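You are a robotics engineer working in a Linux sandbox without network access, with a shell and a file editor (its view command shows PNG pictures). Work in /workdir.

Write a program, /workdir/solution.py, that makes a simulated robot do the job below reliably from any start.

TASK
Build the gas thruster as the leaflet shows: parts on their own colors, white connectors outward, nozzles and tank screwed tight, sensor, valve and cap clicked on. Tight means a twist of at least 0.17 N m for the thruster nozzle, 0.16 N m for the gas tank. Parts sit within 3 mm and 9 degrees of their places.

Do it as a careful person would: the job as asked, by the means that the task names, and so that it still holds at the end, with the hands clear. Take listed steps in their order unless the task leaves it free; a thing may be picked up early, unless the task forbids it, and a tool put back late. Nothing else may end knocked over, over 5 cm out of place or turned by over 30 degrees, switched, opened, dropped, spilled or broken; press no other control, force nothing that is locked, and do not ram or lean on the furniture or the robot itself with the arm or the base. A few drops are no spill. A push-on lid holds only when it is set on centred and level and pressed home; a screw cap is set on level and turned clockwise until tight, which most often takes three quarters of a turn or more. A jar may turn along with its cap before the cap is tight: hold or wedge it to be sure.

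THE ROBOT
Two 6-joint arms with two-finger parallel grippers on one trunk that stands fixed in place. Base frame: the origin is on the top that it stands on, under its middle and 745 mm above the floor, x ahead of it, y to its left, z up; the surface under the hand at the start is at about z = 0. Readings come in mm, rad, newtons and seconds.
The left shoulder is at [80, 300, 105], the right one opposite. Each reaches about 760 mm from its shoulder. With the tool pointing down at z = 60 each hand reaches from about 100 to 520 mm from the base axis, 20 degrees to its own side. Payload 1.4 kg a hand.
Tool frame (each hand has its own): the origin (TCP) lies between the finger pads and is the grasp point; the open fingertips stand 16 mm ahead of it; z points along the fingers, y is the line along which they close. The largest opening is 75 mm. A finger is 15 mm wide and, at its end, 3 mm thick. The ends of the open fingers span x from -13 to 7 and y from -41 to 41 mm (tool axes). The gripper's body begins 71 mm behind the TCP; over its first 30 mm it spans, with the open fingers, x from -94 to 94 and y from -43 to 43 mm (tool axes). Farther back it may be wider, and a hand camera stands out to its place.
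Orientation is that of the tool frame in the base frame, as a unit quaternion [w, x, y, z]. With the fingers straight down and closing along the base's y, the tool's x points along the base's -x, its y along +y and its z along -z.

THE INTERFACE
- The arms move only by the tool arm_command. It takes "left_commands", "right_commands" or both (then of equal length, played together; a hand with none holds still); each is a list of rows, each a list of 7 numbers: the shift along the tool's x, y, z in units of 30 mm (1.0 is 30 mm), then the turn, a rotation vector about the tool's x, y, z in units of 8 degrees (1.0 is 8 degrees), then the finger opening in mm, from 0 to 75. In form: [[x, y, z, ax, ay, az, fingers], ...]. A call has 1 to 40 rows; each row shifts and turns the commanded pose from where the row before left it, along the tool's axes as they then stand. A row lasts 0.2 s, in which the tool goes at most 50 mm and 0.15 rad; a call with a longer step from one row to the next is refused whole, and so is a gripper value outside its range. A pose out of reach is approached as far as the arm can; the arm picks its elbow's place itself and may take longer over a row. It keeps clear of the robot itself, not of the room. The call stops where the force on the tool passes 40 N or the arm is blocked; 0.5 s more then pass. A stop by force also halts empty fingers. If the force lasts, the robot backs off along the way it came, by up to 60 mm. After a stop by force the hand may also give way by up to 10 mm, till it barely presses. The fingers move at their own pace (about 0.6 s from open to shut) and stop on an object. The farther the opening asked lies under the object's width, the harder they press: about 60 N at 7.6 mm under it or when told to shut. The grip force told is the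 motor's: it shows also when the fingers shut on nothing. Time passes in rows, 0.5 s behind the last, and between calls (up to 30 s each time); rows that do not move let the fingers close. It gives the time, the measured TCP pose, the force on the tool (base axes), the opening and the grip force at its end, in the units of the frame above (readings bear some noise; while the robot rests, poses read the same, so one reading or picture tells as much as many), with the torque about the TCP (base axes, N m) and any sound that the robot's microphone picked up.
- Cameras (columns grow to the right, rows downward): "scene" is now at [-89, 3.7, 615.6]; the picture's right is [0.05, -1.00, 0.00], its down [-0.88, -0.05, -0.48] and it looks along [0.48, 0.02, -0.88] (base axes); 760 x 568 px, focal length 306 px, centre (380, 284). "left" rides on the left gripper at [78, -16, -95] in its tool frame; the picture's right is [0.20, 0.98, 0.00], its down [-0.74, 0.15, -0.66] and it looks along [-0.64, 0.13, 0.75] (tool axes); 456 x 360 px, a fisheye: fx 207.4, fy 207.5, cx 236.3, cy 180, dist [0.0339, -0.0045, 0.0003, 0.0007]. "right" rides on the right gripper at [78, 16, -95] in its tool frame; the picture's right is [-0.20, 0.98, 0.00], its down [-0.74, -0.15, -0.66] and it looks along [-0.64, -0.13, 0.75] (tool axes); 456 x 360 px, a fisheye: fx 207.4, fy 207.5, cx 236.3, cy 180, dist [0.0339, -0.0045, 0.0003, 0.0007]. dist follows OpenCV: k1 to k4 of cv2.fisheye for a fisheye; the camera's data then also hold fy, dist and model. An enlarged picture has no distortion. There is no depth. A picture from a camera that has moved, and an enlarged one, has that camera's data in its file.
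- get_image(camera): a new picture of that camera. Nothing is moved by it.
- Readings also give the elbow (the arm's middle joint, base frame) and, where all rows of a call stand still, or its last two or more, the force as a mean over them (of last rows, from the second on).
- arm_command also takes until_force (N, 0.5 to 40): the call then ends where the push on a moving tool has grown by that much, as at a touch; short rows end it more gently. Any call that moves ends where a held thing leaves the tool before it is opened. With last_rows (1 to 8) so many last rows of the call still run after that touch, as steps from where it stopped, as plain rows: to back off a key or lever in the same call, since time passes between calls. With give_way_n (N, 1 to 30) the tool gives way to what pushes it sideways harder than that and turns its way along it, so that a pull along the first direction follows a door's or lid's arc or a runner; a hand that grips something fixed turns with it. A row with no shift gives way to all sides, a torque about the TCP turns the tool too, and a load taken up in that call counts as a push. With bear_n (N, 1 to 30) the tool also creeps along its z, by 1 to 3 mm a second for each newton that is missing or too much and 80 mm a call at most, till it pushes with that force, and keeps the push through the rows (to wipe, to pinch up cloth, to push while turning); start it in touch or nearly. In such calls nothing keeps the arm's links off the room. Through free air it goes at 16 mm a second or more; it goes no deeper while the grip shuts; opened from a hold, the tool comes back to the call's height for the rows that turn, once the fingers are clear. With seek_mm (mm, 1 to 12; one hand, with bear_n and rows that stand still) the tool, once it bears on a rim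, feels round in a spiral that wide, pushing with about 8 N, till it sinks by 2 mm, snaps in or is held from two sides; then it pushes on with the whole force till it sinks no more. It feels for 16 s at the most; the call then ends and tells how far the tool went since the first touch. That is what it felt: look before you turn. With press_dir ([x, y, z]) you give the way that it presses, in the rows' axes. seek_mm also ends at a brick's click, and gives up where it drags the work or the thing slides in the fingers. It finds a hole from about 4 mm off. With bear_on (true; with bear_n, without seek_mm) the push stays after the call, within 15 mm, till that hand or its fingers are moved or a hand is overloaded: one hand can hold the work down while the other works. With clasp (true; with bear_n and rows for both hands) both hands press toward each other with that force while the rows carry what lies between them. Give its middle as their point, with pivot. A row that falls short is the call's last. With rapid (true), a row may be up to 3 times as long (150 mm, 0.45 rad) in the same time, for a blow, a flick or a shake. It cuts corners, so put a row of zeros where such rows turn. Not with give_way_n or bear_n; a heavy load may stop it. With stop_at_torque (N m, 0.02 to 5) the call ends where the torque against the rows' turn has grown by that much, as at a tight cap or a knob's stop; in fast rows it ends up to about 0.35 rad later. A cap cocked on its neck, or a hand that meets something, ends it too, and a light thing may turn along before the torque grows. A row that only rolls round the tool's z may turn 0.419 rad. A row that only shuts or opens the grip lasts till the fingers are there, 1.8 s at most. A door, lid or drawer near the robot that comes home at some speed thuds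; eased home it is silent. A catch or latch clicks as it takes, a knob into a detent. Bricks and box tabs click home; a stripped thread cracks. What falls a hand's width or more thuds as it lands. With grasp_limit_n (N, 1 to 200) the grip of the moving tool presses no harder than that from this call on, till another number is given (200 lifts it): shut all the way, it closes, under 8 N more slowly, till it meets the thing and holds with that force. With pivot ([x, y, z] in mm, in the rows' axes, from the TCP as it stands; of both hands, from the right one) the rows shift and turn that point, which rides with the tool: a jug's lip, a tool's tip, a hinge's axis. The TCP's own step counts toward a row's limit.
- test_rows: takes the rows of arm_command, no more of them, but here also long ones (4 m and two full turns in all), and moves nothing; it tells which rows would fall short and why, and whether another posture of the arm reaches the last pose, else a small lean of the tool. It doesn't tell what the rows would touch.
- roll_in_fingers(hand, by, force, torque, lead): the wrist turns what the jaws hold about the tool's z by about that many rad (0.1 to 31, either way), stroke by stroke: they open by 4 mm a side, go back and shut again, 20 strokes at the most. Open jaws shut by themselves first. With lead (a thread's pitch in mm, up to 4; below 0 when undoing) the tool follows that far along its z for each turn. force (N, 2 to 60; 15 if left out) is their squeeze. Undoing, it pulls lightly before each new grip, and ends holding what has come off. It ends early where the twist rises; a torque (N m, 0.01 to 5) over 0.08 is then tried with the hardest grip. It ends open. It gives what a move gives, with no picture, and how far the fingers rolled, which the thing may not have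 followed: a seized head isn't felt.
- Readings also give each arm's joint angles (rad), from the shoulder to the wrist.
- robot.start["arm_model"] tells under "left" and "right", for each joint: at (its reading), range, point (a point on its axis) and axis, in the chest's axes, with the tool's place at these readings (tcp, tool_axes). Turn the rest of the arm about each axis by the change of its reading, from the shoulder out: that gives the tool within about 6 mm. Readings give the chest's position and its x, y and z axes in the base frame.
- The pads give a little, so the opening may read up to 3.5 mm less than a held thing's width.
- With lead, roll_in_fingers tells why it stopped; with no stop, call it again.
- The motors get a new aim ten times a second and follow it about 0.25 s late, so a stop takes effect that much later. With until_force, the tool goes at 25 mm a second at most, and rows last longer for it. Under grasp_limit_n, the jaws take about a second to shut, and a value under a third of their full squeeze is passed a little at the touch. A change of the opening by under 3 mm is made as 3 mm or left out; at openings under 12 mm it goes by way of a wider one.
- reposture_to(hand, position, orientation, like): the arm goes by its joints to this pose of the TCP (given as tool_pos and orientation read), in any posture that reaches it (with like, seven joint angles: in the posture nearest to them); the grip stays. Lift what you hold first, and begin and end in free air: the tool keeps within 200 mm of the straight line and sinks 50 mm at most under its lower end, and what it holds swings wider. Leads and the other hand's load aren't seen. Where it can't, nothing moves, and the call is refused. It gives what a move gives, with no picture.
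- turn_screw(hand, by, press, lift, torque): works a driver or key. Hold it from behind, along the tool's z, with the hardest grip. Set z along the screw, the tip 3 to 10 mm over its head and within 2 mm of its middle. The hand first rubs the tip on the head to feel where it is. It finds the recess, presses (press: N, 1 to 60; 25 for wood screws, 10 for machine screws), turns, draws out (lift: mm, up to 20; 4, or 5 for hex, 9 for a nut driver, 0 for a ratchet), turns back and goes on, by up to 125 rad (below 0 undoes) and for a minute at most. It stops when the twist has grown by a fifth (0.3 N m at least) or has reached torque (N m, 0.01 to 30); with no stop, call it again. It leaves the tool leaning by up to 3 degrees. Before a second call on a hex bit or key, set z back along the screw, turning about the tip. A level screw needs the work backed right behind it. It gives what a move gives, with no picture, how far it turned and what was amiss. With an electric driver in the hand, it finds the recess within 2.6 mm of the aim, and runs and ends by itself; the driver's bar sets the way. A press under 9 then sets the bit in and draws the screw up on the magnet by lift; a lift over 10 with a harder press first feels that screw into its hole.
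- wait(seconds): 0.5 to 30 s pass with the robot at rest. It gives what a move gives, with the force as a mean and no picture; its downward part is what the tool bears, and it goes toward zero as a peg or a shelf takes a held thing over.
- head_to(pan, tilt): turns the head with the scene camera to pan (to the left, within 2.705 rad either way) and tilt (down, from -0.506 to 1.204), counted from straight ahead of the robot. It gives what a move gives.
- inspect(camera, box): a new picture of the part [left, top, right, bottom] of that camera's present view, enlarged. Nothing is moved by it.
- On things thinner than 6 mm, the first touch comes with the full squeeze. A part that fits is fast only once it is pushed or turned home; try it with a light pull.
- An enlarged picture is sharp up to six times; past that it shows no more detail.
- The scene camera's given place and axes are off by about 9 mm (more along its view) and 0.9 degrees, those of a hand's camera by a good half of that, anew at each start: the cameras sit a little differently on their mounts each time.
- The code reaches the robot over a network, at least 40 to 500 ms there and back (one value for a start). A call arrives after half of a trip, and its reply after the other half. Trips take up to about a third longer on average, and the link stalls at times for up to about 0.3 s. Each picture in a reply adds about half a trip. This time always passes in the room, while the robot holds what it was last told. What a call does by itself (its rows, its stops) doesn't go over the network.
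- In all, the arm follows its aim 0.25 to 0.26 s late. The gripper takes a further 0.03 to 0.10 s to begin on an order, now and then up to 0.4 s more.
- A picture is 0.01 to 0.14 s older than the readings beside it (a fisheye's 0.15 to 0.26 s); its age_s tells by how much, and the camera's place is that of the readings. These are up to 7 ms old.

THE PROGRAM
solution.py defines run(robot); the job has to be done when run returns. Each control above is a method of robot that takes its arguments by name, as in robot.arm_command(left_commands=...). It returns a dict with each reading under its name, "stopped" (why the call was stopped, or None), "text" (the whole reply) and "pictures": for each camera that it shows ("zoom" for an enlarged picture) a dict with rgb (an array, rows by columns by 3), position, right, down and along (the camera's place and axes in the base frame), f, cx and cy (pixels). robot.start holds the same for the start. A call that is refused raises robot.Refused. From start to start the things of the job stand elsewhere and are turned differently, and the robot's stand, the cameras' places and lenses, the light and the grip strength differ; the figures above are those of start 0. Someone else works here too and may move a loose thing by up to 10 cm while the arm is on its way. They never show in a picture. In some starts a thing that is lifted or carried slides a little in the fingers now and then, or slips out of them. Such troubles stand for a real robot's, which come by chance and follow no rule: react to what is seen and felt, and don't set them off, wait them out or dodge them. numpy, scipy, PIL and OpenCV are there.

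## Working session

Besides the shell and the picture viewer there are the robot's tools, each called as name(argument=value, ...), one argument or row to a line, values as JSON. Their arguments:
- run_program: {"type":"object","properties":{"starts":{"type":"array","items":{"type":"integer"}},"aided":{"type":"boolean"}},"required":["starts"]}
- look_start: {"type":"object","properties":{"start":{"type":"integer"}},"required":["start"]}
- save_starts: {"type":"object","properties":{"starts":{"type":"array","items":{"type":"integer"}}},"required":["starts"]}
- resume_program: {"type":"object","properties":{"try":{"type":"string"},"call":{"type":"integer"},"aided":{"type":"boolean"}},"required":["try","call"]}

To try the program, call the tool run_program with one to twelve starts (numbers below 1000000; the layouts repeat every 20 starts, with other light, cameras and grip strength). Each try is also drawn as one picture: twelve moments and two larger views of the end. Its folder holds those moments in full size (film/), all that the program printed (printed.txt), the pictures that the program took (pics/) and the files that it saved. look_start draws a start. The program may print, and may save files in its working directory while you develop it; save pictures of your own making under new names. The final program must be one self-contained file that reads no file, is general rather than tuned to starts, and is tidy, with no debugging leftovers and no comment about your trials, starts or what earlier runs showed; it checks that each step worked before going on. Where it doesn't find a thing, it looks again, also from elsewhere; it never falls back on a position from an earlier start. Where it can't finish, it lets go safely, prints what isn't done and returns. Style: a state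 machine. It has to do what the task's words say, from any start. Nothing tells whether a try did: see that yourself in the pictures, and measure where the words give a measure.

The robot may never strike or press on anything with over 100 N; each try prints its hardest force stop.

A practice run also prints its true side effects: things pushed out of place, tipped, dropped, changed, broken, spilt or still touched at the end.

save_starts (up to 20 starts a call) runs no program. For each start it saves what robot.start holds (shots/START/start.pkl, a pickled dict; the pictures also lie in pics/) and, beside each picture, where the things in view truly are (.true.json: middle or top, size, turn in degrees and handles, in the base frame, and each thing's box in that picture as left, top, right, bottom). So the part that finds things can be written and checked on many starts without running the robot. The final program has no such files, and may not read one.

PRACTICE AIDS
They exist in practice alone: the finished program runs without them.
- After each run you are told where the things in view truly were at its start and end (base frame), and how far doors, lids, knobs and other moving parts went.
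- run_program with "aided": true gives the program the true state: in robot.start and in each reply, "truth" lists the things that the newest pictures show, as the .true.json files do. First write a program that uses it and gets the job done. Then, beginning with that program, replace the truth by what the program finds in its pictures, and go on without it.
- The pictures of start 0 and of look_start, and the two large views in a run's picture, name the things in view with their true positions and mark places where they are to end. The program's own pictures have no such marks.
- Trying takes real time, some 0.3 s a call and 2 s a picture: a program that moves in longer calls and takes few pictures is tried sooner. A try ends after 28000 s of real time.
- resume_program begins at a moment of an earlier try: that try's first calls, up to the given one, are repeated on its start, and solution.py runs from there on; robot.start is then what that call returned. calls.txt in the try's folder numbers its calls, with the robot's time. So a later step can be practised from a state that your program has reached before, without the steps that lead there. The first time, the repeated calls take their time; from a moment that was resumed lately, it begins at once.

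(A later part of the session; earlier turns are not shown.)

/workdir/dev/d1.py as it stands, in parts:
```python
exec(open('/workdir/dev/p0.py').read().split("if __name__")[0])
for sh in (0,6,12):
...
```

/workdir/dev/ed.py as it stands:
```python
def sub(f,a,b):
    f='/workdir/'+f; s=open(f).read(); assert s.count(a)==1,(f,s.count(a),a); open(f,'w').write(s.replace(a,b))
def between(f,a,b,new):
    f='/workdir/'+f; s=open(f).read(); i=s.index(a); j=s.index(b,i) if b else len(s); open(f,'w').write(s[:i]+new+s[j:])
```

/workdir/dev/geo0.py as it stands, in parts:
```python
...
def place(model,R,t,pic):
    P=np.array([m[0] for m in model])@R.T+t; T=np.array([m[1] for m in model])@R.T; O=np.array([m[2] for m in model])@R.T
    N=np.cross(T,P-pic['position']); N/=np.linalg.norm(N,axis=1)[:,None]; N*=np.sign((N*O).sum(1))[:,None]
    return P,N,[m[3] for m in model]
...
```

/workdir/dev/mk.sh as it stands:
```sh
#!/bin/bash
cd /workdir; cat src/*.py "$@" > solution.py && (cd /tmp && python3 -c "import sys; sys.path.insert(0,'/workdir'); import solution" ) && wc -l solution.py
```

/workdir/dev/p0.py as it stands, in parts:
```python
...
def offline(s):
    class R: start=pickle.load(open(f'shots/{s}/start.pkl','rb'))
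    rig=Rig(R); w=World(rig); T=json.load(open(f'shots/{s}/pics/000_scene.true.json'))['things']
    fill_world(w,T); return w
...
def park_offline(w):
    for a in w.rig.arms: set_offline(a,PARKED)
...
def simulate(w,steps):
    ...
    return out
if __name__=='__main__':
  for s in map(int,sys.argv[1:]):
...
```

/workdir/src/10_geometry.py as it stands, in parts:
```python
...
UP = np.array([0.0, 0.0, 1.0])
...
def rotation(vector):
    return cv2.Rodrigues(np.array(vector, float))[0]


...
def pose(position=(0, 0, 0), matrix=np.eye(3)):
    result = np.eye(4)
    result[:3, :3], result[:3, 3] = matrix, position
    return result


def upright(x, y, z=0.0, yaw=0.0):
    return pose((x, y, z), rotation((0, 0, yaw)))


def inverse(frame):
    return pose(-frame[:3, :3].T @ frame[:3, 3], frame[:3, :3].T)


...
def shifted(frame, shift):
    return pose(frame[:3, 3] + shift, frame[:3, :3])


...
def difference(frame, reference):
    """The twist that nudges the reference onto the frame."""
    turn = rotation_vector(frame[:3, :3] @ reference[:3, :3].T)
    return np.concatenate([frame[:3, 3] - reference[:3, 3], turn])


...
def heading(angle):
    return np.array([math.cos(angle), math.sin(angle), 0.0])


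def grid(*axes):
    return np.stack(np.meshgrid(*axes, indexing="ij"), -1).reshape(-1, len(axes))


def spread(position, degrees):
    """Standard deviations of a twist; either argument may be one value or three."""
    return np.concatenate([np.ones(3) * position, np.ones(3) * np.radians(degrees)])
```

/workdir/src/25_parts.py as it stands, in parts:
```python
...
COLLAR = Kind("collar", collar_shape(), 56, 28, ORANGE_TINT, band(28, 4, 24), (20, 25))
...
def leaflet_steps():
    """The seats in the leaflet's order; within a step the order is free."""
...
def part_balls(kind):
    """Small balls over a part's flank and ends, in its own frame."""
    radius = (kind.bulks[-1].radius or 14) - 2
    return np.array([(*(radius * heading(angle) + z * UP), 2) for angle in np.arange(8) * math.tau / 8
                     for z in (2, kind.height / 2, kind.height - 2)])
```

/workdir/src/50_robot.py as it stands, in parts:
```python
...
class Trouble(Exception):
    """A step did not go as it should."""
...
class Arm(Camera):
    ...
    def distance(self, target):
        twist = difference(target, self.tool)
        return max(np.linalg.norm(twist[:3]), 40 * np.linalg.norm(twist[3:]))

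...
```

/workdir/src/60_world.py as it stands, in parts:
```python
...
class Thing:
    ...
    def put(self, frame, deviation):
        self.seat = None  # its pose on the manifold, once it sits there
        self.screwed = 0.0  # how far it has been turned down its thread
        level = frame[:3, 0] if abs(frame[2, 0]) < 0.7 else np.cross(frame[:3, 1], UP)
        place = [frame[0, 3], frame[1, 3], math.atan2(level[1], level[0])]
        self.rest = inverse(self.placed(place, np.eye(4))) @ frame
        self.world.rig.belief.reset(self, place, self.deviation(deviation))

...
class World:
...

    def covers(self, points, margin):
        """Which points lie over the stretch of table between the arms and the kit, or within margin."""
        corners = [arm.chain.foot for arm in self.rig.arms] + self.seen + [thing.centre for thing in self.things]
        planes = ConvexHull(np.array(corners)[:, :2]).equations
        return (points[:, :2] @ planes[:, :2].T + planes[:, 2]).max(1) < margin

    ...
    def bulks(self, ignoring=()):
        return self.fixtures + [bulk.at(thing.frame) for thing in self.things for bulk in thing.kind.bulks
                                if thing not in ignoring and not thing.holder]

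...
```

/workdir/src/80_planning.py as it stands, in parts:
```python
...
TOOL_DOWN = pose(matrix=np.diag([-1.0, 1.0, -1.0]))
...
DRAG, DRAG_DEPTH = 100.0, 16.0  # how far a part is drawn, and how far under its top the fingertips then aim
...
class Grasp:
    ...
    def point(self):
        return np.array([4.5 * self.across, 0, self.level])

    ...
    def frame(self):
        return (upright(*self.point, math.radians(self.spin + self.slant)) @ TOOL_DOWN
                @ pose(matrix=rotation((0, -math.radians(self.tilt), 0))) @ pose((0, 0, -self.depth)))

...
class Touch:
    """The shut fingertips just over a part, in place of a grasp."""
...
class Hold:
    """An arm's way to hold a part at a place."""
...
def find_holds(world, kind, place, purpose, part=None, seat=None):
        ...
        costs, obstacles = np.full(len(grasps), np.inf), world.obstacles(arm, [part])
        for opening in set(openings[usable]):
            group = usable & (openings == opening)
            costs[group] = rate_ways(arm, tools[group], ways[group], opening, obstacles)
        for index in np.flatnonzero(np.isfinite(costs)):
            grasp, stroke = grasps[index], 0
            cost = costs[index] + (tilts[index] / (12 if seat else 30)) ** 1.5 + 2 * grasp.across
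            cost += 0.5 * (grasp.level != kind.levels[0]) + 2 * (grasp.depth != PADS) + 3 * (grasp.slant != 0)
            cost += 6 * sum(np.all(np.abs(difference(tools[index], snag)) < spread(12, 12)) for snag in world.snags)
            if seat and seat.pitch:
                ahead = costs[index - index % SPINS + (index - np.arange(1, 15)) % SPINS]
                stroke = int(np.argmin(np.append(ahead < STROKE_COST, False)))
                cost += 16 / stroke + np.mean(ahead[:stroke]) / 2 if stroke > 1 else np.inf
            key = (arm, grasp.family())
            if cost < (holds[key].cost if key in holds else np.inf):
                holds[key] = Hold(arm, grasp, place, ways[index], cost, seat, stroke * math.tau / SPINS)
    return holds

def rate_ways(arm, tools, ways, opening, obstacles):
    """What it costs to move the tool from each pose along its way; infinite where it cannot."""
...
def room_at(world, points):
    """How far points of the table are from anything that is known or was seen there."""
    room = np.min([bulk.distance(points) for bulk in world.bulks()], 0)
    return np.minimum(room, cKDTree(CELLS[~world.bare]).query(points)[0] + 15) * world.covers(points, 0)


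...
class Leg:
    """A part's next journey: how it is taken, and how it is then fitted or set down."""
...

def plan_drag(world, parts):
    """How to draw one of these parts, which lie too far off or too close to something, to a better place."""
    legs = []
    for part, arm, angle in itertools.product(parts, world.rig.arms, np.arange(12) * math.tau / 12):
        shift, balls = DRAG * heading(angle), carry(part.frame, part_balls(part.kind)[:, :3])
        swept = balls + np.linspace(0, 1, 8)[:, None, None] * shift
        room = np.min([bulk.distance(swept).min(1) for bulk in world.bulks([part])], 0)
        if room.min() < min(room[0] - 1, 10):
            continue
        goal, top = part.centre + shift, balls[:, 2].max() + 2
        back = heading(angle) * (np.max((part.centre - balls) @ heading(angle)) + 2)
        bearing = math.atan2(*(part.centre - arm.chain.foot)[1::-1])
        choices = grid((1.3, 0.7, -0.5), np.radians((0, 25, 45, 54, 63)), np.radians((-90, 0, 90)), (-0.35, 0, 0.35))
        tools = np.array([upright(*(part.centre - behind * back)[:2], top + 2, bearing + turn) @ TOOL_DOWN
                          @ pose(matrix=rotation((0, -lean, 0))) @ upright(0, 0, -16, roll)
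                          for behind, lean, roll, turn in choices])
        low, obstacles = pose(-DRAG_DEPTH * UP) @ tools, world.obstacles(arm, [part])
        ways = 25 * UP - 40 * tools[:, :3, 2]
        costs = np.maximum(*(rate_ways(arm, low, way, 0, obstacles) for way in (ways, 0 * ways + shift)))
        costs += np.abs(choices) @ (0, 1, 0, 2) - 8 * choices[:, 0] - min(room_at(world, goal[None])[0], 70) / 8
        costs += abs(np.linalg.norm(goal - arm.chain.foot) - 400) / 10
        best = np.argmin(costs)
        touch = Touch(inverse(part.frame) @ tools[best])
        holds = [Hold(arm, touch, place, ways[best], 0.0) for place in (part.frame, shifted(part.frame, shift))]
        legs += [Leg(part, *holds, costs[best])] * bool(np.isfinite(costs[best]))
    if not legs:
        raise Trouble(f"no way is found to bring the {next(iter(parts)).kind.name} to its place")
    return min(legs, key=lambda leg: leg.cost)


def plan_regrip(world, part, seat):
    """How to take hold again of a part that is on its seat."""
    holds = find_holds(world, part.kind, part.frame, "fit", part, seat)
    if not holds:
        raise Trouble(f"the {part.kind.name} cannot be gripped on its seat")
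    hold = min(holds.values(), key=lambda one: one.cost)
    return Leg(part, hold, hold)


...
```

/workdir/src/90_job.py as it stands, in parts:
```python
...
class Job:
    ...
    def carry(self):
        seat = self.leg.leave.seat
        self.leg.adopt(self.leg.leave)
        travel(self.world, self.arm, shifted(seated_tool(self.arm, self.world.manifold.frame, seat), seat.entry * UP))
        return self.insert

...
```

```bash
cd /workdir && python3 - <<'E'
exec(open('/workdir/dev/ed.py').read())
f='src/80_planning.py'
between(f,'def plan_drag','def plan_regrip','''def plan_drag(world, parts):
    """How to draw one of these parts, which lie too far off or too close to something, to a better place."""
    legs = []
    for part, arm, angle in itertools.product(parts, world.rig.arms, np.arange(12) * math.tau / 12):
        shift, balls = DRAG * heading(angle), carry(part.frame, part_balls(part.kind)[:, :3])
        swept = balls + np.linspace(0, 1, 8)[:, None, None] * shift
        room = np.min([bulk.distance(swept).min(1) for bulk in world.bulks([part])], 0)
        if room.min() < min(room[0] - 1, 10):
            continue
        tools, costs = touches(arm, part, balls, heading(angle))
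        low, ways = pose(-DRAG_DEPTH * UP) @ tools, 25 * UP - 40 * tools[:, :3, 2]
        obstacles, goal = world.obstacles(arm, [part]), part.centre + shift
        costs += np.maximum(*(rate_ways(arm, low, way, 0, obstacles) for way in (ways, 0 * ways + shift)))
        costs += abs(np.linalg.norm(goal - arm.chain.foot) - 400) / 10 - min(room_at(world, goal[None])[0], 70) / 8
        for index in np.flatnonzero(np.isfinite(costs)):
            touch = Touch(inverse(part.frame) @ tools[index])
            holds = [Hold(arm, touch, place, ways[index], 0.0) for place in (part.frame, shifted(part.frame, shift))]
            legs.append(Leg(part, *holds, costs[index] + world.snag_cost(tools[index])))
    if not legs:
        raise Trouble(f"no way is found to bring the {next(iter(parts)).kind.name} to its place")
    return min(legs, key=lambda leg: leg.cost)


def touches(arm, part, balls, along):
    """Poses with the fingertips just over a part's back, or over a collar's inside, and their costs."""
    back = along * (np.max((part.centre - balls) @ along) + 7)
    points = [part.centre - back] + [part.centre + 14 * along] * (part.kind is COLLAR and not part.turns)
    bearing, top = math.atan2(*(part.centre - arm.chain.foot)[1::-1]), balls[:, 2].max() + 4
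    angles = np.radians(grid((0, 25, 45, 54, 63), range(-90, 91, 45), range(-40, 41, 20)))
    tools = [upright(*point[:2], top, bearing + turn) @ TOOL_DOWN @ pose(matrix=rotation((0, -lean, 0)))
             @ upright(0, 0, -16, roll) for point in points for lean, roll, turn in angles]
    return np.array(tools), np.concatenate([np.abs(angles) @ (1, 0, 2) + 15 * index for index in range(len(points))])


''')
sub(f,"            cost += 6 * sum(np.all(np.abs(difference(tools[index], snag)) < spread(12, 12)) for snag in world.snags)\n","            cost += world.snag_cost(tools[index])\n")
sub('src/60_world.py','''    def covers(self''','''    def snag_cost(self, tool):
        """What speaks against a pose of the tool: that much the same has gone wrong before."""
        return 6 * sum(np.all(np.abs(difference(tool, snag)) < spread(12, 12)) for snag in self.snags)

    def covers(self''')
E
dev/mk.sh; python3 dev/p0.py 13 & python3 - <<'E'
exec(open('/workdir/dev/p0.py').read().split("if __name__")[0])
w=offline(10); park_offline(w); w.leaflet.put(w.leaflet.frame@pose((0,10,0)),1); print(*simulate(w,leaflet_steps()[:1]))
E
wait; grep -h "TROUBLE\|FAILED" runs/026_start{60,61,73,75}/log.txt | cut -c1-160; grep -A14 "TROUBLE the nozzle has left" runs/026_start75/log.txt | cut -c1-200;  grep -B3 -A12 "TROUBLE the nozzle is not" runs/026_start75/log.txt | cut -c1-200
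```

```text
2507 solution.py
bl:l0(3) gr:l9(6) gr:l-9s(10) bl:l TOUCH [  9.43 -16.33  26.  ] z[ 0.39 -0.59 -0.71] y[ 0.31  0.81 -0.5 ]>SET[578. 222.](12) bl:l-9(6)
13 16s gr:r TOUCH [18.35  0.   26.  ] z[ 0.8  -0.15 -0.59] y[-0.58  0.11 -0.81]>SET[ 652. -427.](14) co:r TOUCH [-14.   0.  30.] z[ 0.8   0.39 -0.45] y[0.41 0.2  0.89]>SET[ 689. -226.](38) co:r TOUCH [16.43 28.46 30.  ] z[ 0.72  0.36 -0.59] y[0.52 0.26 0.81]>SET[ 639. -313.](12) bl:r0(3) bl:r0x(9) gr:r18>SET[ 250. -120.](14) gr:r18(6) gr:r45x(19) no:r0/210(5) no:r0/210(5) no:r18/105(9) no:r27/105(11) va:r0(3) se:r9(3) ca:r0(7) fi:r0(3) ta:r36/120(12) co:r36(9)
[278 536s] check FAILED: the nozzle is not where it was s0.01 n1
[278 536s] TROUBLE the nozzle is not where it was
[63 109s] TROUBLE the collar had to be drawn over the table
[78 146s] TROUBLE the green coil had to be drawn over the table
[96 190s] TROUBLE the collar had to be drawn over the table
[379 776s] TROUBLE the nozzle has left the fingers
[535 1110s] check FAILED: the nozzle is not where it was s0.39 n69
[535 1110s] TROUBLE the nozzle is not where it was
[379 776s] TROUBLE the nozzle has left the fingers
[379 776s] == RECOVER
[382 782s] == TAKE_STOCK
[383 786s] == SEARCH
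[384 786s]   found scene sensor(306,-57) m0.79 -sensor
[385 786s]   found scene valve(197,-147) m0.63 -valve
[386 786s]   found scene valve(197,-147) m0.64 -valve
[387 786s]   found scene nozzle(250,-108) LYING m0.53
[418 840s] == TAKE_STOCK
[418 840s] == CHOOSE
[418 840s] plan_leg 0.4s nozzle r tilt0 lev15 spin315 at[280. 111.] c1.3 -> r tilt0 lev15 spin75 stroke210 at[ 228. -359.] c4.3 SEAT
[418 840s] == FETCH
[421 848s] check r nozzle s0.88 n161 moved [ 0.06 -0.08 -0.  ] local [-0.04  0.07  0.22  0.14 -0.16  0.  ]
[430 862s] close_on gap 22.1 grip vs plan [-0.37  0.   -0.88]
[433 865s] check_load nozzle  s0.69 n76 gap 22.1 change [-1.53  0.26 -0.33  0.13  0.31 -0.  ]
[532 1099s] plan_leg 2.0s nozzle l tilt-45 lev30 spin0 at[ 242. -125.] c3.5 -> l tilt-45 lev30 spin180 at[190. -60.] c3.1 STOP
[532 1099s] == FETCH
[535 1110s] check FAILED: the nozzle is not where it was s0.39 n69
[535 1110s] TROUBLE the nozzle is not where it was
[535 1110s] == RECOVER
[538 1116s] == TAKE_STOCK
[539 1122s] == SEARCH
[540 1122s]   found scene filter(271,-136) m0.88 -filter
[541 1122s]   found scene filter(271,-136) m0.93 nozzle(252,-111) LYING m0.47 -filter
[549 1122s]   found scene cap(597,-430) m0.92 -cap
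[575 1182s] == TAKE_STOCK
[575 1182s] == CHOOSE
[575 1182s] plan_leg 2.0s nozzle l tilt-45 lev30 spin0 at[ 242. -124.] c9.5 -> l tilt-45 lev30 spin30 at[130. -60.] c3.0 STOP
[575 1182s] == FETCH
[578 1194s] check l nozzle s0.79 n117 moved [0.59 0.16 0.2 ] local [ 0.62  0.97  0.46  1.21 -0.9   0.19]
[587 1207s] close_on gap 21.9 grip vs plan [ 1.13 -0.    1.08]
```

```bash
cd /workdir && rm -rf runs/00[2-9]_* runs/01[0-9]_*/pics; dev/mk.sh dev/trace.py; (while true; do free -m | awk 'NR==2{print strftime("%T"),$3}'; sleep 20; done > /tmp/mem.log &)
```

```text
2611 solution.py
```

run_program(
  starts=[63,65,67,68,69,71,74,77,78,79,90,93],
  aided=true,
)

```text
start 63: the program ran to its end; ended at 1948 s after 1100 calls; force stops 0; side effects: none; picture: runs/027_start63/film.png
truly, at the start (base frame, mm): thruster manifold middle [278.0, -404.0, 24.0], turned 163.0 degrees; blue valve coil middle [151.0, -248.0, 12.0], turned -70.0 degrees; blue valve coil middle [434.0, -67.0, 12.0], turned 121.0 degrees; green valve coil middle [447.0, -635.0, 12.0], turned 147.0 degrees; green valve coil middle [298.0, -550.0, 12.0], turned -24.0 degrees; bronze filter middle [364.0, -264.0, 18.0], turned -144.0 degrees; thruster nozzle middle [459.0, -168.0, 17.0], turned -149.0 degrees; thruster nozzle middle [306.0, 94.0, 17.0], turned 110.0 degrees; thruster nozzle middle [291.0, -608.0, 17.0], turned 35.0 degrees; thruster nozzle middle [392.0, -618.0, 17.0], turned -14.0 degrees; gas tank middle [438.0, -489.0, 49.0], turned 16.0 degrees; pressure sensor middle [377.0, 67.0, 17.0], turned -24.0 degrees; relief valve middle [384.0, -131.0, 14.0], turned -80.0 degrees; fill port cap middle [206.0, -237.0, 10.0], turned -120.0 degrees; scorched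 rotor middle [245.0, 330.0, 8.0], turned -90.0 degrees; leaflet middle [464.0, 580.0, 133.0], turned -90.0 degrees
truly, at the end (base frame, mm): thruster manifold middle [277.0, -400.0, 24.0], turned 161.0 degrees; blue valve coil middle [325.0, -464.0, 26.0], turned -21.0 degrees; blue valve coil middle [354.0, -381.0, 26.0], turned -20.0 degrees; green valve coil middle [200.0, -419.0, 26.0], turned 161.0 degrees; green valve coil middle [229.0, -337.0, 26.0], turned 162.0 degrees; heater collar middle [277.0, -400.0, 50.0], turned -164.0 degrees; thruster nozzle middle [204.0, -421.0, 55.0], turned -17.0 degrees; thruster nozzle middle [350.0, -379.0, 55.0], turned -135.0 degrees; thruster nozzle middle [233.0, -338.0, 55.0], turned -151.0 degrees; thruster nozzle middle [321.0, -462.0, 55.0], turned -170.0 degrees; gas tank middle [277.0, -400.0, 63.0], turned 88.0 degrees; pressure sensor middle [311.0, -359.0, 31.0], turned -107.0 degrees; relief valve middle [260.0, -447.0, 28.0], turned -159.0 degrees; fill port cap middle [275.0, -347.0, 24.0], turned -139.0 degrees; scorched rotor middle [245.0, 330.0, 8.0], turned -90.0 degrees; leaflet middle [464.0, 580.0, 133.0], turned -90.0 degrees
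Trouble: the blue coil is not where it was.
Trouble: the blue coil or something by it is in the way of the fingers.
Trouble: the blue coil did not come between the fingers.
The thruster is built.

start 65: the program ran to its end; ended at 2371 s after 1135 calls; force stops 0; side effects: none; picture: runs/027_start65/film.png
truly, at the start (base frame, mm): thruster manifold middle [216.0, -169.0, 24.0], turned 126.0 degrees; blue valve coil middle [-28.0, 98.0, 12.0], turned -34.0 degrees; blue valve coil middle [386.0, -52.0, 12.0], turned 81.0 degrees; green valve coil middle [560.0, -320.0, 12.0], turned 164.0 degrees; green valve coil middle [447.0, -396.0, 12.0], turned -33.0 degrees; bronze filter middle [267.0, -16.0, 18.0], turned -165.0 degrees; heater collar middle [649.0, -272.0, 14.0], turned -98.0 degrees; thruster nozzle middle [491.0, -111.0, 17.0], turned 25.0 degrees; thruster nozzle middle [339.0, -106.0, 17.0], turned 125.0 degrees; thruster nozzle middle [323.0, -29.0, 17.0], turned 117.0 degrees; thruster nozzle middle [405.0, -242.0, 17.0], turned -123.0 degrees; gas tank middle [346.0, -383.0, 49.0], turned -41.0 degrees; pressure sensor middle [502.0, -214.0, 17.0], turned 38.0 degrees; relief valve middle [310.0, 114.0, 14.0], turned 169.0 degrees; fill port cap middle [428.0, -321.0, 10.0], turned -48.0 degrees; leaflet middle [549.0, 61.0, 133.0], turned -45.0 degrees
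truly, at the end (base frame, mm): thruster manifold middle [135.0, -105.0, 24.0], turned 145.0 degrees; blue valve coil middle [214.0, -108.0, 26.0], turned -36.0 degrees; blue valve coil middle [164.0, -179.0, 26.0], turned -34.0 degrees; green valve coil middle [106.0, -30.0, 26.0], turned 144.0 degrees; green valve coil middle [55.0, -102.0, 26.0], turned 144.0 degrees; bronze filter middle [135.0, -105.0, 32.0], turned -109.0 degrees; heater collar middle [135.0, -106.0, 50.0], turned -71.0 degrees; thruster nozzle middle [59.0, -105.0, 55.0], turned 148.0 degrees; thruster nozzle middle [211.0, -105.0, 55.0], turned -107.0 degrees; thruster nozzle middle [110.0, -33.0, 55.0], turned -158.0 degrees; thruster nozzle middle [160.0, -177.0, 55.0], turned 53.0 degrees; gas tank middle [135.0, -105.0, 63.0], turned -157.0 degrees; pressure sensor middle [179.0, -75.0, 31.0], turned -70.0 degrees; relief valve middle [106.0, -146.0, 28.0], turned -90.0 degrees; fill port cap middle [148.0, -53.0, 24.0], turned -21.0 degrees; leaflet middle [549.0, 61.0, 133.0], turned -45.0 degrees
Trouble: the right arm fell short.
Trouble: the green coil is not where it was.
Trouble: the manifold is not seen well by the left hand.
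Trouble: the blue coil or something by it is in the way of the fingers.
Trouble: the blue coil has left the fingers.
Trouble: the blue coil had to be drawn over the table.
Trouble: the blue coil had to be drawn over the table.
Trouble: the left arm fell short.
Trouble: the blue coil has left the fingers.
Trouble: the blue coil is not where it was.
The thruster is built.

start 67: the program ran to its end; ended at 1392 s after 841 calls; force stops 0; side effects: none; picture: runs/027_start67/film.png
truly, at the start (base frame, mm): thruster manifold middle [400.0, 210.0, 24.0], turned 9.0 degrees; blue valve coil middle [339.0, 595.0, 12.0], turned -39.0 degrees; blue valve coil middle [411.0, 349.0, 12.0], turned -101.0 degrees; green valve coil middle [239.0, 58.0, 12.0], turned 133.0 degrees; green valve coil middle [237.0, 129.0, 12.0], turned 9.0 degrees; bronze filter middle [263.0, 400.0, 18.0], turned 20.0 degrees; heater collar middle [111.0, -36.0, 14.0], turned 104.0 degrees; thruster nozzle middle [308.0, 93.0, 17.0], turned -139.0 degrees; thruster nozzle middle [382.0, 428.0, 17.0], turned 33.0 degrees; thruster nozzle middle [141.0, 103.0, 17.0], turned 148.0 degrees; thruster nozzle middle [368.0, 59.0, 17.0], turned 124.0 degrees; gas tank middle [454.0, 24.0, 49.0], turned -134.0 degrees; pressure sensor middle [496.0, 437.0, 17.0], turned -154.0 degrees; relief valve middle [261.0, 319.0, 14.0], turned -151.0 degrees; fill port cap middle [253.0, 197.0, 10.0], turned 120.0 degrees; leaflet middle [629.0, 170.0, 133.0], turned -90.0 degrees
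truly, at the end (base frame, mm): thruster manifold middle [400.0, 213.0, 24.0], turned 6.0 degrees; blue valve coil middle [330.0, 250.0, 26.0], turned -175.0 degrees; blue valve coil middle [338.0, 163.0, 26.0], turned -175.0 degrees; green valve coil middle [471.0, 177.0, 26.0], turned 6.0 degrees; green valve coil middle [462.0, 263.0, 26.0], turned 6.0 degrees; bronze filter middle [400.0, 214.0, 32.0], turned -33.0 degrees; heater collar middle [400.0, 213.0, 50.0], turned -99.0 degrees; thruster nozzle middle [334.0, 250.0, 55.0], turned -30.0 degrees; thruster nozzle middle [343.0, 163.0, 55.0], turned -8.0 degrees; thruster nozzle middle [457.0, 263.0, 55.0], turned -75.0 degrees; thruster nozzle middle [466.0, 176.0, 55.0], turned -64.0 degrees; gas tank middle [400.0, 213.0, 63.0], turned -51.0 degrees; pressure sensor middle [386.0, 161.0, 31.0], turned 109.0 degrees; relief valve middle [395.0, 263.0, 28.0], turned -83.0 degrees; fill port cap middle [424.0, 165.0, 24.0], turned 97.0 degrees; yellow plug middle [293.0, -538.0, 7.0], turned -90.0 degrees
Trouble: the blue coil is not where it was.
The thruster is built.

start 68: the program ran to its end; ended at 1535 s after 824 calls; force stops 0; side effects: none; picture: runs/027_start68/film.png
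truly, at the start (base frame, mm): thruster manifold middle [302.0, -285.0, 24.0], turned 126.0 degrees; blue valve coil middle [229.0, -29.0, 12.0], turned -95.0 degrees; blue valve coil middle [259.0, 26.0, 12.0], turned 42.0 degrees; green valve coil middle [445.0, -98.0, 12.0], turned 161.0 degrees; green valve coil middle [452.0, -530.0, 12.0], turned 12.0 degrees; bronze filter middle [462.0, -214.0, 18.0], turned 130.0 degrees; heater collar middle [667.0, -307.0, 14.0], turned 166.0 degrees; thruster nozzle middle [400.0, -148.0, 17.0], turned -70.0 degrees; thruster nozzle middle [241.0, -170.0, 17.0], turned -133.0 degrees; thruster nozzle middle [529.0, -255.0, 17.0], turned -33.0 degrees; thruster nozzle middle [386.0, -196.0, 17.0], turned -43.0 degrees; gas tank middle [564.0, -427.0, 49.0], turned -1.0 degrees; pressure sensor middle [371.0, -50.0, 17.0], turned -5.0 degrees; relief valve middle [308.0, 77.0, 14.0], turned 0.0 degrees; fill port cap middle [469.0, -366.0, 10.0], turned 86.0 degrees; leaflet middle [602.0, -6.0, 133.0], turned -46.0 degrees
truly, at the end (base frame, mm): thruster manifold middle [295.0, -281.0, 24.0], turned 119.0 degrees; blue valve coil middle [366.0, -318.0, 26.0], turned -62.0 degrees; blue valve coil middle [289.0, -361.0, 26.0], turned -63.0 degrees; green valve coil middle [224.0, -245.0, 26.0], turned 120.0 degrees; green valve coil middle [301.0, -202.0, 26.0], turned 120.0 degrees; bronze filter middle [295.0, -282.0, 32.0], turned 55.0 degrees; heater collar middle [295.0, -281.0, 50.0], turned 164.0 degrees; thruster nozzle middle [226.0, -248.0, 55.0], turned -59.0 degrees; thruster nozzle middle [303.0, -206.0, 55.0], turned -93.0 degrees; thruster nozzle middle [287.0, -357.0, 55.0], turned -146.0 degrees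; thruster nozzle middle [364.0, -314.0, 55.0], turned 28.0 degrees; gas tank middle [295.0, -281.0, 63.0], turned 73.0 degrees; pressure sensor middle [348.0, -273.0, 31.0], turned 10.0 degrees; relief valve middle [251.0, -305.0, 28.0], turned -137.0 degrees; fill port cap middle [330.0, -240.0, 24.0], turned -35.0 degrees; leaflet middle [-153.0, 526.0, 133.0], turned -45.0 degrees
The thruster is built.

start 69: the program ran to its end; ended at 1548 s after 827 calls; force stops 0; side effects: none; picture: runs/027_start69/film.png
truly, at the start (base frame, mm): thruster manifold middle [386.0, -145.0, 24.0], turned -42.0 degrees; blue valve coil middle [231.0, -144.0, 12.0], turned -80.0 degrees; blue valve coil middle [70.0, -109.0, 12.0], turned -109.0 degrees; green valve coil middle [308.0, -263.0, 12.0], turned 158.0 degrees; green valve coil middle [487.0, -409.0, 12.0], turned -62.0 degrees; bronze filter middle [144.0, -96.0, 18.0], turned 174.0 degrees; heater collar middle [525.0, -330.0, 14.0], turned -20.0 degrees; thruster nozzle middle [260.0, 27.0, 17.0], turned 42.0 degrees; thruster nozzle middle [114.0, -64.0, 17.0], turned -169.0 degrees; thruster nozzle middle [592.0, -202.0, 17.0], turned -74.0 degrees; thruster nozzle middle [642.0, -271.0, 17.0], turned -51.0 degrees; gas tank middle [721.0, -239.0, 49.0], turned 153.0 degrees; pressure sensor middle [347.0, -8.0, 17.0], turned -144.0 degrees; relief valve middle [254.0, -204.0, 14.0], turned -172.0 degrees; fill port cap middle [562.0, -149.0, 10.0], turned 69.0 degrees; leaflet middle [549.0, 58.0, 133.0], turned -46.0 degrees
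truly, at the end (base frame, mm): thruster manifold middle [382.0, -139.0, 24.0], turned -46.0 degrees; blue valve coil middle [305.0, -122.0, 26.0], turned 134.0 degrees; blue valve coil middle [367.0, -61.0, 26.0], turned 137.0 degrees; green valve coil middle [460.0, -156.0, 26.0], turned -47.0 degrees; green valve coil middle [397.0, -217.0, 26.0], turned -47.0 degrees; heater collar middle [382.0, -139.0, 50.0], turned -52.0 degrees; thruster nozzle middle [394.0, -214.0, 55.0], turned 71.0 degrees; thruster nozzle middle [308.0, -125.0, 55.0], turned -140.0 degrees; thruster nozzle middle [371.0, -64.0, 55.0], turned 28.0 degrees; thruster nozzle middle [457.0, -152.0, 55.0], turned 28.0 degrees; gas tank middle [382.0, -139.0, 63.0], turned -100.0 degrees; pressure sensor middle [333.0, -160.0, 31.0], turned 64.0 degrees; relief valve middle [418.0, -104.0, 28.0], turned -141.0 degrees; fill port cap middle [360.0, -187.0, 24.0], turned 142.0 degrees; leaflet middle [549.0, 58.0, 133.0], turned -46.0 degrees
Trouble: the green coil is not where it was.
The thruster is built.

start 71: the program ran to its end; ended at 1427 s after 867 calls; force stops 0; side effects: none; picture: runs/027_start71/film.png
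truly, at the start (base frame, mm): thruster manifold middle [332.0, -96.0, 24.0], turned -49.0 degrees; blue valve coil middle [238.0, -195.0, 12.0], turned 37.0 degrees; blue valve coil middle [143.0, -167.0, 12.0], turned 94.0 degrees; green valve coil middle [505.0, -133.0, 12.0], turned 56.0 degrees; green valve coil middle [327.0, -316.0, 12.0], turned 171.0 degrees; bronze filter middle [61.0, -119.0, 18.0], turned 1.0 degrees; heater collar middle [500.0, -249.0, 14.0], turned 56.0 degrees; thruster nozzle middle [306.0, 50.0, 17.0], turned -12.0 degrees; thruster nozzle middle [365.0, 19.0, 17.0], turned 138.0 degrees; thruster nozzle middle [410.0, -8.0, 17.0], turned -1.0 degrees; thruster nozzle middle [309.0, -422.0, 17.0], turned -114.0 degrees; gas tank middle [658.0, -260.0, 49.0], turned 107.0 degrees; pressure sensor middle [291.0, 112.0, 17.0], turned -58.0 degrees; relief valve middle [135.0, 174.0, 14.0], turned 151.0 degrees; fill port cap middle [389.0, -197.0, 10.0], turned 152.0 degrees; leaflet middle [549.0, 59.0, 133.0], turned -45.0 degrees
truly, at the end (base frame, mm): thruster manifold middle [329.0, -95.0, 24.0], turned -53.0 degrees; blue valve coil middle [254.0, -69.0, 26.0], turned 128.0 degrees; blue valve coil middle [324.0, -16.0, 26.0], turned 127.0 degrees; green valve coil middle [334.0, -175.0, 26.0], turned -52.0 degrees; green valve coil middle [404.0, -122.0, 26.0], turned -52.0 degrees; heater collar middle [328.0, -95.0, 50.0], turned 154.0 degrees; thruster nozzle middle [256.0, -72.0, 55.0], turned -22.0 degrees; thruster nozzle middle [401.0, -118.0, 55.0], turned -96.0 degrees; thruster nozzle middle [326.0, -19.0, 55.0], turned 173.0 degrees; thruster nozzle middle [331.0, -171.0, 55.0], turned 42.0 degrees; gas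 tank middle [329.0, -95.0, 63.0], turned -156.0 degrees; pressure sensor middle [277.0, -110.0, 31.0], turned -67.0 degrees; relief valve middle [369.0, -65.0, 28.0], turned -141.0 degrees; fill port cap middle [300.0, -141.0, 24.0], turned -50.0 degrees; leaflet middle [549.0, 59.0, 133.0], turned -45.0 degrees
Trouble: the nozzle is not where it was.
The thruster is built.

start 74: the program ran to its end; ended at 1712 s after 862 calls; force stops 0; side effects: none; picture: runs/027_start74/film.png
truly, at the start (base frame, mm): thruster manifold middle [344.0, -141.0, 24.0], turned -43.0 degrees; blue valve coil middle [301.0, 77.0, 12.0], turned 60.0 degrees; blue valve coil middle [361.0, -16.0, 12.0], turned -135.0 degrees; green valve coil middle [243.0, -255.0, 12.0], turned 105.0 degrees; green valve coil middle [276.0, -376.0, 12.0], turned 150.0 degrees; bronze filter middle [144.0, -118.0, 18.0], turned 154.0 degrees; heater collar middle [509.0, -286.0, 14.0], turned -105.0 degrees; thruster nozzle middle [179.0, 227.0, 17.0], turned 5.0 degrees; thruster nozzle middle [247.0, -36.0, 17.0], turned -90.0 degrees; thruster nozzle middle [337.0, -387.0, 17.0], turned -128.0 degrees; thruster nozzle middle [380.0, -316.0, 17.0], turned 160.0 degrees; gas tank middle [604.0, -350.0, 49.0], turned -120.0 degrees; pressure sensor middle [106.0, -80.0, 17.0], turned 57.0 degrees; relief valve middle [292.0, -15.0, 14.0], turned -66.0 degrees; fill port cap middle [207.0, -59.0, 10.0], turned -38.0 degrees; leaflet middle [551.0, 40.0, 133.0], turned -49.0 degrees
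truly, at the end (base frame, mm): thruster manifold middle [337.0, -141.0, 24.0], turned -49.0 degrees; blue valve coil middle [327.0, -63.0, 26.0], turned 132.0 degrees; blue valve coil middle [261.0, -121.0, 26.0], turned 131.0 degrees; green valve coil middle [348.0, -220.0, 26.0], turned -49.0 degrees; green valve coil middle [415.0, -162.0, 26.0], turned -49.0 degrees; heater collar middle [337.0, -141.0, 50.0], turned -93.0 degrees; thruster nozzle middle [411.0, -159.0, 55.0], turned -60.0 degrees; thruster nozzle middle [345.0, -217.0, 55.0], turned -107.0 degrees; thruster nozzle middle [330.0, -65.0, 55.0], turned 4.0 degrees; thruster nozzle middle [263.0, -124.0, 55.0], turned -85.0 degrees; gas tank middle [337.0, -141.0, 63.0], turned -33.0 degrees; pressure sensor middle [287.0, -160.0, 31.0], turned -66.0 degrees; relief valve middle [375.0, -108.0, 28.0], turned -129.0 degrees; fill port cap middle [312.0, -188.0, 24.0], turned 32.0 degrees
The thruster is built.

start 77: the program ran to its end; ended at 1719 s after 1065 calls; force stops 0; side effects: none; picture: runs/027_start77/film.png
truly, at the start (base frame, mm): thruster manifold middle [435.0, -131.0, 24.0], turned -99.0 degrees; blue valve coil middle [264.0, -198.0, 12.0], turned -6.0 degrees; blue valve coil middle [387.0, -284.0, 12.0], turned 43.0 degrees; green valve coil middle [605.0, -221.0, 12.0], turned -154.0 degrees; green valve coil middle [562.0, -519.0, 12.0], turned 5.0 degrees; bronze filter middle [268.0, 16.0, 18.0], turned -102.0 degrees; heater collar middle [473.0, -415.0, 14.0], turned -60.0 degrees; thruster nozzle middle [385.0, 134.0, 17.0], turned -65.0 degrees; thruster nozzle middle [165.0, -138.0, 17.0], turned -154.0 degrees; thruster nozzle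 middle [556.0, -277.0, 17.0], turned 171.0 degrees; thruster nozzle middle [712.0, -307.0, 17.0], turned -96.0 degrees; gas tank middle [296.0, -361.0, 49.0], turned -12.0 degrees; pressure sensor middle [319.0, -217.0, 17.0], turned -79.0 degrees; relief valve middle [224.0, -103.0, 14.0], turned -141.0 degrees; fill port cap middle [611.0, -301.0, 10.0], turned -130.0 degrees; leaflet middle [607.0, -1.0, 133.0], turned -45.0 degrees
truly, at the end (base frame, mm): thruster manifold middle [432.0, -131.0, 24.0], turned -102.0 degrees; blue valve coil middle [402.0, -57.0, 26.0], turned 79.0 degrees; blue valve coil middle [488.0, -75.0, 26.0], turned 79.0 degrees; green valve coil middle [376.0, -188.0, 26.0], turned -98.0 degrees; green valve coil middle [462.0, -205.0, 26.0], turned -100.0 degrees; bronze filter middle [432.0, -130.0, 32.0], turned 68.0 degrees; heater collar middle [431.0, -131.0, 50.0], turned -41.0 degrees; thruster nozzle middle [401.0, -61.0, 55.0], turned 69.0 degrees; thruster nozzle middle [376.0, -183.0, 55.0], turned -121.0 degrees; thruster nozzle middle [463.0, -200.0, 55.0], turned -127.0 degrees; thruster nozzle middle [487.0, -79.0, 55.0], turned -114.0 degrees; gas tank middle [432.0, -131.0, 63.0], turned 81.0 degrees; pressure sensor middle [387.0, -102.0, 31.0], turned -105.0 degrees; fill port cap middle [379.0, -139.0, 24.0], turned -51.0 degrees
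Trouble: the nozzle is not where it was.
Trouble: the right arm cannot reach that far.
The thruster is built.

start 78: the program ran to its end; ended at 1802 s after 1132 calls; force stops 0; side effects: none; picture: runs/027_start78/film.png
truly, at the start (base frame, mm): thruster manifold middle [495.0, -248.0, 24.0], turned -136.0 degrees; blue valve coil middle [501.0, -89.0, 12.0], turned 49.0 degrees; blue valve coil middle [273.0, -81.0, 12.0], turned 22.0 degrees; green valve coil middle [411.0, -484.0, 12.0], turned -97.0 degrees; green valve coil middle [615.0, -195.0, 12.0], turned -87.0 degrees; bronze filter middle [362.0, -25.0, 18.0], turned 179.0 degrees; heater collar middle [524.0, -465.0, 14.0], turned 100.0 degrees; thruster nozzle middle [401.0, -381.0, 17.0], turned -173.0 degrees; thruster nozzle middle [356.0, 159.0, 17.0], turned -174.0 degrees; thruster nozzle middle [204.0, -74.0, 17.0], turned 125.0 degrees; thruster nozzle middle [361.0, -341.0, 17.0], turned -37.0 degrees; gas tank middle [730.0, -325.0, 49.0], turned -113.0 degrees; pressure sensor middle [432.0, -35.0, 17.0], turned -162.0 degrees; relief valve middle [322.0, -59.0, 14.0], turned -91.0 degrees; fill port cap middle [650.0, -397.0, 10.0], turned -109.0 degrees; leaflet middle [607.0, -1.0, 133.0], turned -45.0 degrees
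truly, at the end (base frame, mm): thruster manifold middle [492.0, -247.0, 24.0], turned -137.0 degrees; blue valve coil middle [570.0, -233.0, 26.0], turned 44.0 degrees; blue valve coil middle [510.0, -169.0, 26.0], turned 43.0 degrees; green valve coil middle [413.0, -260.0, 26.0], turned -137.0 degrees; green valve coil middle [474.0, -325.0, 26.0], turned -137.0 degrees; bronze filter middle [491.0, -246.0, 32.0], turned -49.0 degrees; heater collar middle [491.0, -247.0, 50.0], turned 98.0 degrees; thruster nozzle middle [477.0, -321.0, 55.0], turned -115.0 degrees; thruster nozzle middle [567.0, -236.0, 55.0], turned 153.0 degrees; thruster nozzle middle [417.0, -257.0, 55.0], turned 94.0 degrees; thruster nozzle middle [507.0, -172.0, 55.0], turned 5.0 degrees; gas tank middle [492.0, -247.0, 63.0], turned -56.0 degrees; pressure sensor middle [472.0, -197.0, 31.0], turned -44.0 degrees; relief valve middle [526.0, -283.0, 28.0], turned -93.0 degrees; fill port cap middle [444.0, -223.0, 24.0], turned 39.0 degrees
Trouble: the cap does not click.
Trouble: the cap does not click.
Trouble: the cap does not click.
The thruster is built.

start 79: the program ran to its end; ended at 1730 s after 892 calls; force stops 0; side effects: none; picture: runs/027_start79/film.png
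truly, at the start (base frame, mm): thruster manifold middle [432.0, -321.0, 24.0], turned 37.0 degrees; blue valve coil middle [247.0, -185.0, 12.0], turned 157.0 degrees; blue valve coil middle [231.0, -279.0, 12.0], turned 53.0 degrees; green valve coil middle [198.0, -149.0, 12.0], turned -20.0 degrees; green valve coil middle [293.0, -302.0, 12.0], turned -135.0 degrees; bronze filter middle [107.0, -53.0, 18.0], turned 31.0 degrees; heater collar middle [571.0, -248.0, 14.0], turned 145.0 degrees; thruster nozzle middle [531.0, -139.0, 17.0], turned 142.0 degrees; thruster nozzle middle [349.0, -23.0, 17.0], turned -107.0 degrees; thruster nozzle middle [675.0, -470.0, 17.0], turned -17.0 degrees; thruster nozzle middle [546.0, -471.0, 17.0], turned -95.0 degrees; gas tank middle [412.0, -111.0, 49.0], turned -110.0 degrees; pressure sensor middle [290.0, 3.0, 17.0], turned 140.0 degrees; relief valve middle [78.0, -128.0, 14.0], turned 47.0 degrees; fill port cap middle [650.0, -427.0, 10.0], turned -78.0 degrees; leaflet middle [595.0, 5.0, 133.0], turned -45.0 degrees
truly, at the end (base frame, mm): thruster manifold middle [427.0, -306.0, 24.0], turned 23.0 degrees; blue valve coil middle [348.0, -290.0, 26.0], turned -158.0 degrees; blue valve coil middle [382.0, -372.0, 26.0], turned -156.0 degrees; green valve coil middle [471.0, -240.0, 26.0], turned 23.0 degrees; green valve coil middle [504.0, -321.0, 26.0], turned 24.0 degrees; heater collar middle [427.0, -306.0, 50.0], turned 107.0 degrees; thruster nozzle middle [352.0, -289.0, 55.0], turned -124.0 degrees; thruster nozzle middle [386.0, -370.0, 55.0], turned -177.0 degrees; thruster nozzle middle [467.0, -241.0, 55.0], turned 123.0 degrees; thruster nozzle middle [501.0, -323.0, 55.0], turned -61.0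 degrees; gas tank middle [427.0, -306.0, 63.0], turned -88.0 degrees; pressure sensor middle [428.0, -359.0, 31.0], turned 163.0 degrees; relief valve middle [407.0, -260.0, 28.0], turned 85.0 degrees; fill port cap middle [463.0, -345.0, 24.0], turned -41.0 degrees
The thruster is built.

start 90: the program ran to its end; ended at 343 s after 223 calls; force stops 0; side effects: none; picture: runs/027_start90/film.png
truly, at the start (base frame, mm): thruster manifold middle [228.0, 195.0, 24.0], turned 169.0 degrees; blue valve coil middle [626.0, 140.0, 12.0], turned 111.0 degrees; blue valve coil middle [404.0, 260.0, 12.0], turned 46.0 degrees; green valve coil middle [350.0, 312.0, 12.0], turned 37.0 degrees; green valve coil middle [92.0, -77.0, 12.0], turned -4.0 degrees; bronze filter middle [455.0, 375.0, 18.0], turned -139.0 degrees; heater collar middle [8.0, -120.0, 14.0], turned -68.0 degrees; thruster nozzle middle [513.0, 250.0, 17.0], turned 102.0 degrees; thruster nozzle middle [447.0, 297.0, 17.0], turned -53.0 degrees; thruster nozzle middle [213.0, -92.0, 17.0], turned -132.0 degrees; thruster nozzle middle [246.0, -3.0, 17.0], turned 42.0 degrees; gas tank middle [117.0, 23.0, 49.0], turned 25.0 degrees; pressure sensor middle [463.0, 132.0, 17.0], turned 65.0 degrees; relief valve middle [625.0, 228.0, 14.0], turned -73.0 degrees; fill port cap middle [391.0, 139.0, 10.0], turned -26.0 degrees; leaflet middle [458.0, -75.0, 133.0], turned -134.0 degrees
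truly, at the end (base frame, mm): thruster manifold middle [226.0, 195.0, 24.0], turned 170.0 degrees; blue valve coil middle [626.0, 140.0, 12.0], turned 111.0 degrees; blue valve coil middle [299.0, 226.0, 26.0], turned -11.0 degrees; green valve coil middle [168.0, 250.0, 26.0], turned 168.0 degrees; green valve coil middle [153.0, 163.0, 26.0], turned 170.0 degrees; bronze filter middle [455.0, 375.0, 18.0], turned -139.0 degrees; heater collar middle [8.0, -120.0, 14.0], turned -68.0 degrees; thruster nozzle middle [513.0, 250.0, 17.0], turned 102.0 degrees; thruster nozzle middle [447.0, 297.0, 17.0], turned -53.0 degrees; thruster nozzle middle [213.0, -92.0, 17.0], turned -132.0 degrees; thruster nozzle middle [246.0, -3.0, 17.0], turned 42.0 degrees; gas tank middle [117.0, 23.0, 49.0], turned 25.0 degrees; pressure sensor middle [463.0, 132.0, 17.0], turned 65.0 degrees; relief valve middle [625.0, 228.0, 14.0], turned -73.0 degrees; fill port cap middle [391.0, 139.0, 10.0], turned -26.0 degrees; leaflet middle [458.0, -75.0, 133.0], turned -134.0 degrees
Trouble: the green coil or something by it is in the way of the fingers.
Trouble: no way is found to bring the blue coil to its place.
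Trouble: no way is found to bring the blue coil to its place.
Trouble: no way is found to bring the blue coil to its place.
Trouble: no way is found to bring the blue coil to its place.
Trouble: no way is found to bring the blue coil to its place.
Trouble: no way is found to bring the blue coil to its place.
Trouble: no way is found to bring the blue coil to its place.
Trouble: no way is found to bring the blue coil to its place.
Trouble: no way is found to bring the blue coil to its place.
Trouble: no way is found to bring the blue coil to its place.
Trouble: no way is found to bring the blue coil to its place.
Trouble: no way is found to bring the blue coil to its place.
Trouble: no way is found to bring the blue coil to its place.
Trouble: no way is found to bring the blue coil to its place.
Trouble: no way is found to bring the blue coil to its place.
Trouble: no way is found to bring the blue coil to its place.
Not done: blue coil, nozzle, nozzle, nozzle, nozzle, cap, valve, sensor, filter, tank, collar

start 93: the program ran to its end; ended at 2743 s after 1493 calls; force stops 0; side effects: none; picture: runs/027_start93/film.png
truly, at the start (base frame, mm): thruster manifold middle [481.0, -216.0, 24.0], turned 24.0 degrees; blue valve coil middle [264.0, -57.0, 12.0], turned 77.0 degrees; blue valve coil middle [318.0, -116.0, 12.0], turned -44.0 degrees; green valve coil middle [544.0, -405.0, 12.0], turned 172.0 degrees; green valve coil middle [753.0, -423.0, 12.0], turned 71.0 degrees; bronze filter middle [294.0, 89.0, 18.0], turned 129.0 degrees; heater collar middle [789.0, -226.0, 14.0], turned 66.0 degrees; thruster nozzle middle [395.0, -394.0, 17.0], turned -3.0 degrees; thruster nozzle middle [165.0, -16.0, 17.0], turned -149.0 degrees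; thruster nozzle middle [342.0, -282.0, 17.0], turned 19.0 degrees; thruster nozzle middle [446.0, -483.0, 17.0], turned -115.0 degrees; gas tank middle [614.0, -548.0, 49.0], turned -116.0 degrees; pressure sensor middle [297.0, -318.0, 17.0], turned -58.0 degrees; relief valve middle [422.0, -68.0, 14.0], turned -101.0 degrees; fill port cap middle [385.0, -98.0, 10.0], turned 170.0 degrees; leaflet middle [563.0, 26.0, 133.0], turned -43.0 degrees
truly, at the end (base frame, mm): thruster manifold middle [477.0, -204.0, 24.0], turned 21.0 degrees; blue valve coil middle [430.0, -269.0, 26.0], turned -159.0 degrees; blue valve coil middle [398.0, -187.0, 26.0], turned -159.0 degrees; green valve coil middle [522.0, -139.0, 26.0], turned 22.0 degrees; green valve coil middle [554.0, -220.0, 26.0], turned 23.0 degrees; bronze filter middle [477.0, -204.0, 32.0], turned 76.0 degrees; heater collar middle [476.0, -205.0, 50.0], turned -131.0 degrees; thruster nozzle middle [519.0, -140.0, 55.0], turned 64.0 degrees; thruster nozzle middle [435.0, -267.0, 55.0], turned -131.0 degrees; thruster nozzle middle [403.0, -185.0, 55.0], turned 116.0 degrees; thruster nozzle middle [550.0, -222.0, 55.0], turned -54.0 degrees; gas tank middle [477.0, -204.0, 63.0], turned 94.0 degrees; pressure sensor middle [477.0, -257.0, 31.0], turned -21.0 degrees; relief valve middle [459.0, -157.0, 28.0], turned -140.0 degrees; fill port cap middle [512.0, -244.0, 24.0], turned 13.0 degrees; leaflet middle [-153.0, 526.0, 133.0], turned -45.0 degrees
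Trouble: the collar had to be drawn over the table.
Trouble: the green coil had to be drawn over the table.
Trouble: the collar had to be drawn over the table.
Trouble: the green coil has left the fingers.
Trouble: the green coil did not sit well in the fingers.
Trouble: the green coil did not come between the fingers.
Trouble: the green coil did not come between the fingers.
Trouble: the green coil had to be drawn over the table.
Trouble: the green coil had to be drawn over the table.
Trouble: the tank has left the fingers.
Trouble: the collar or something by it is in the way of the fingers.
The thruster is built.
```

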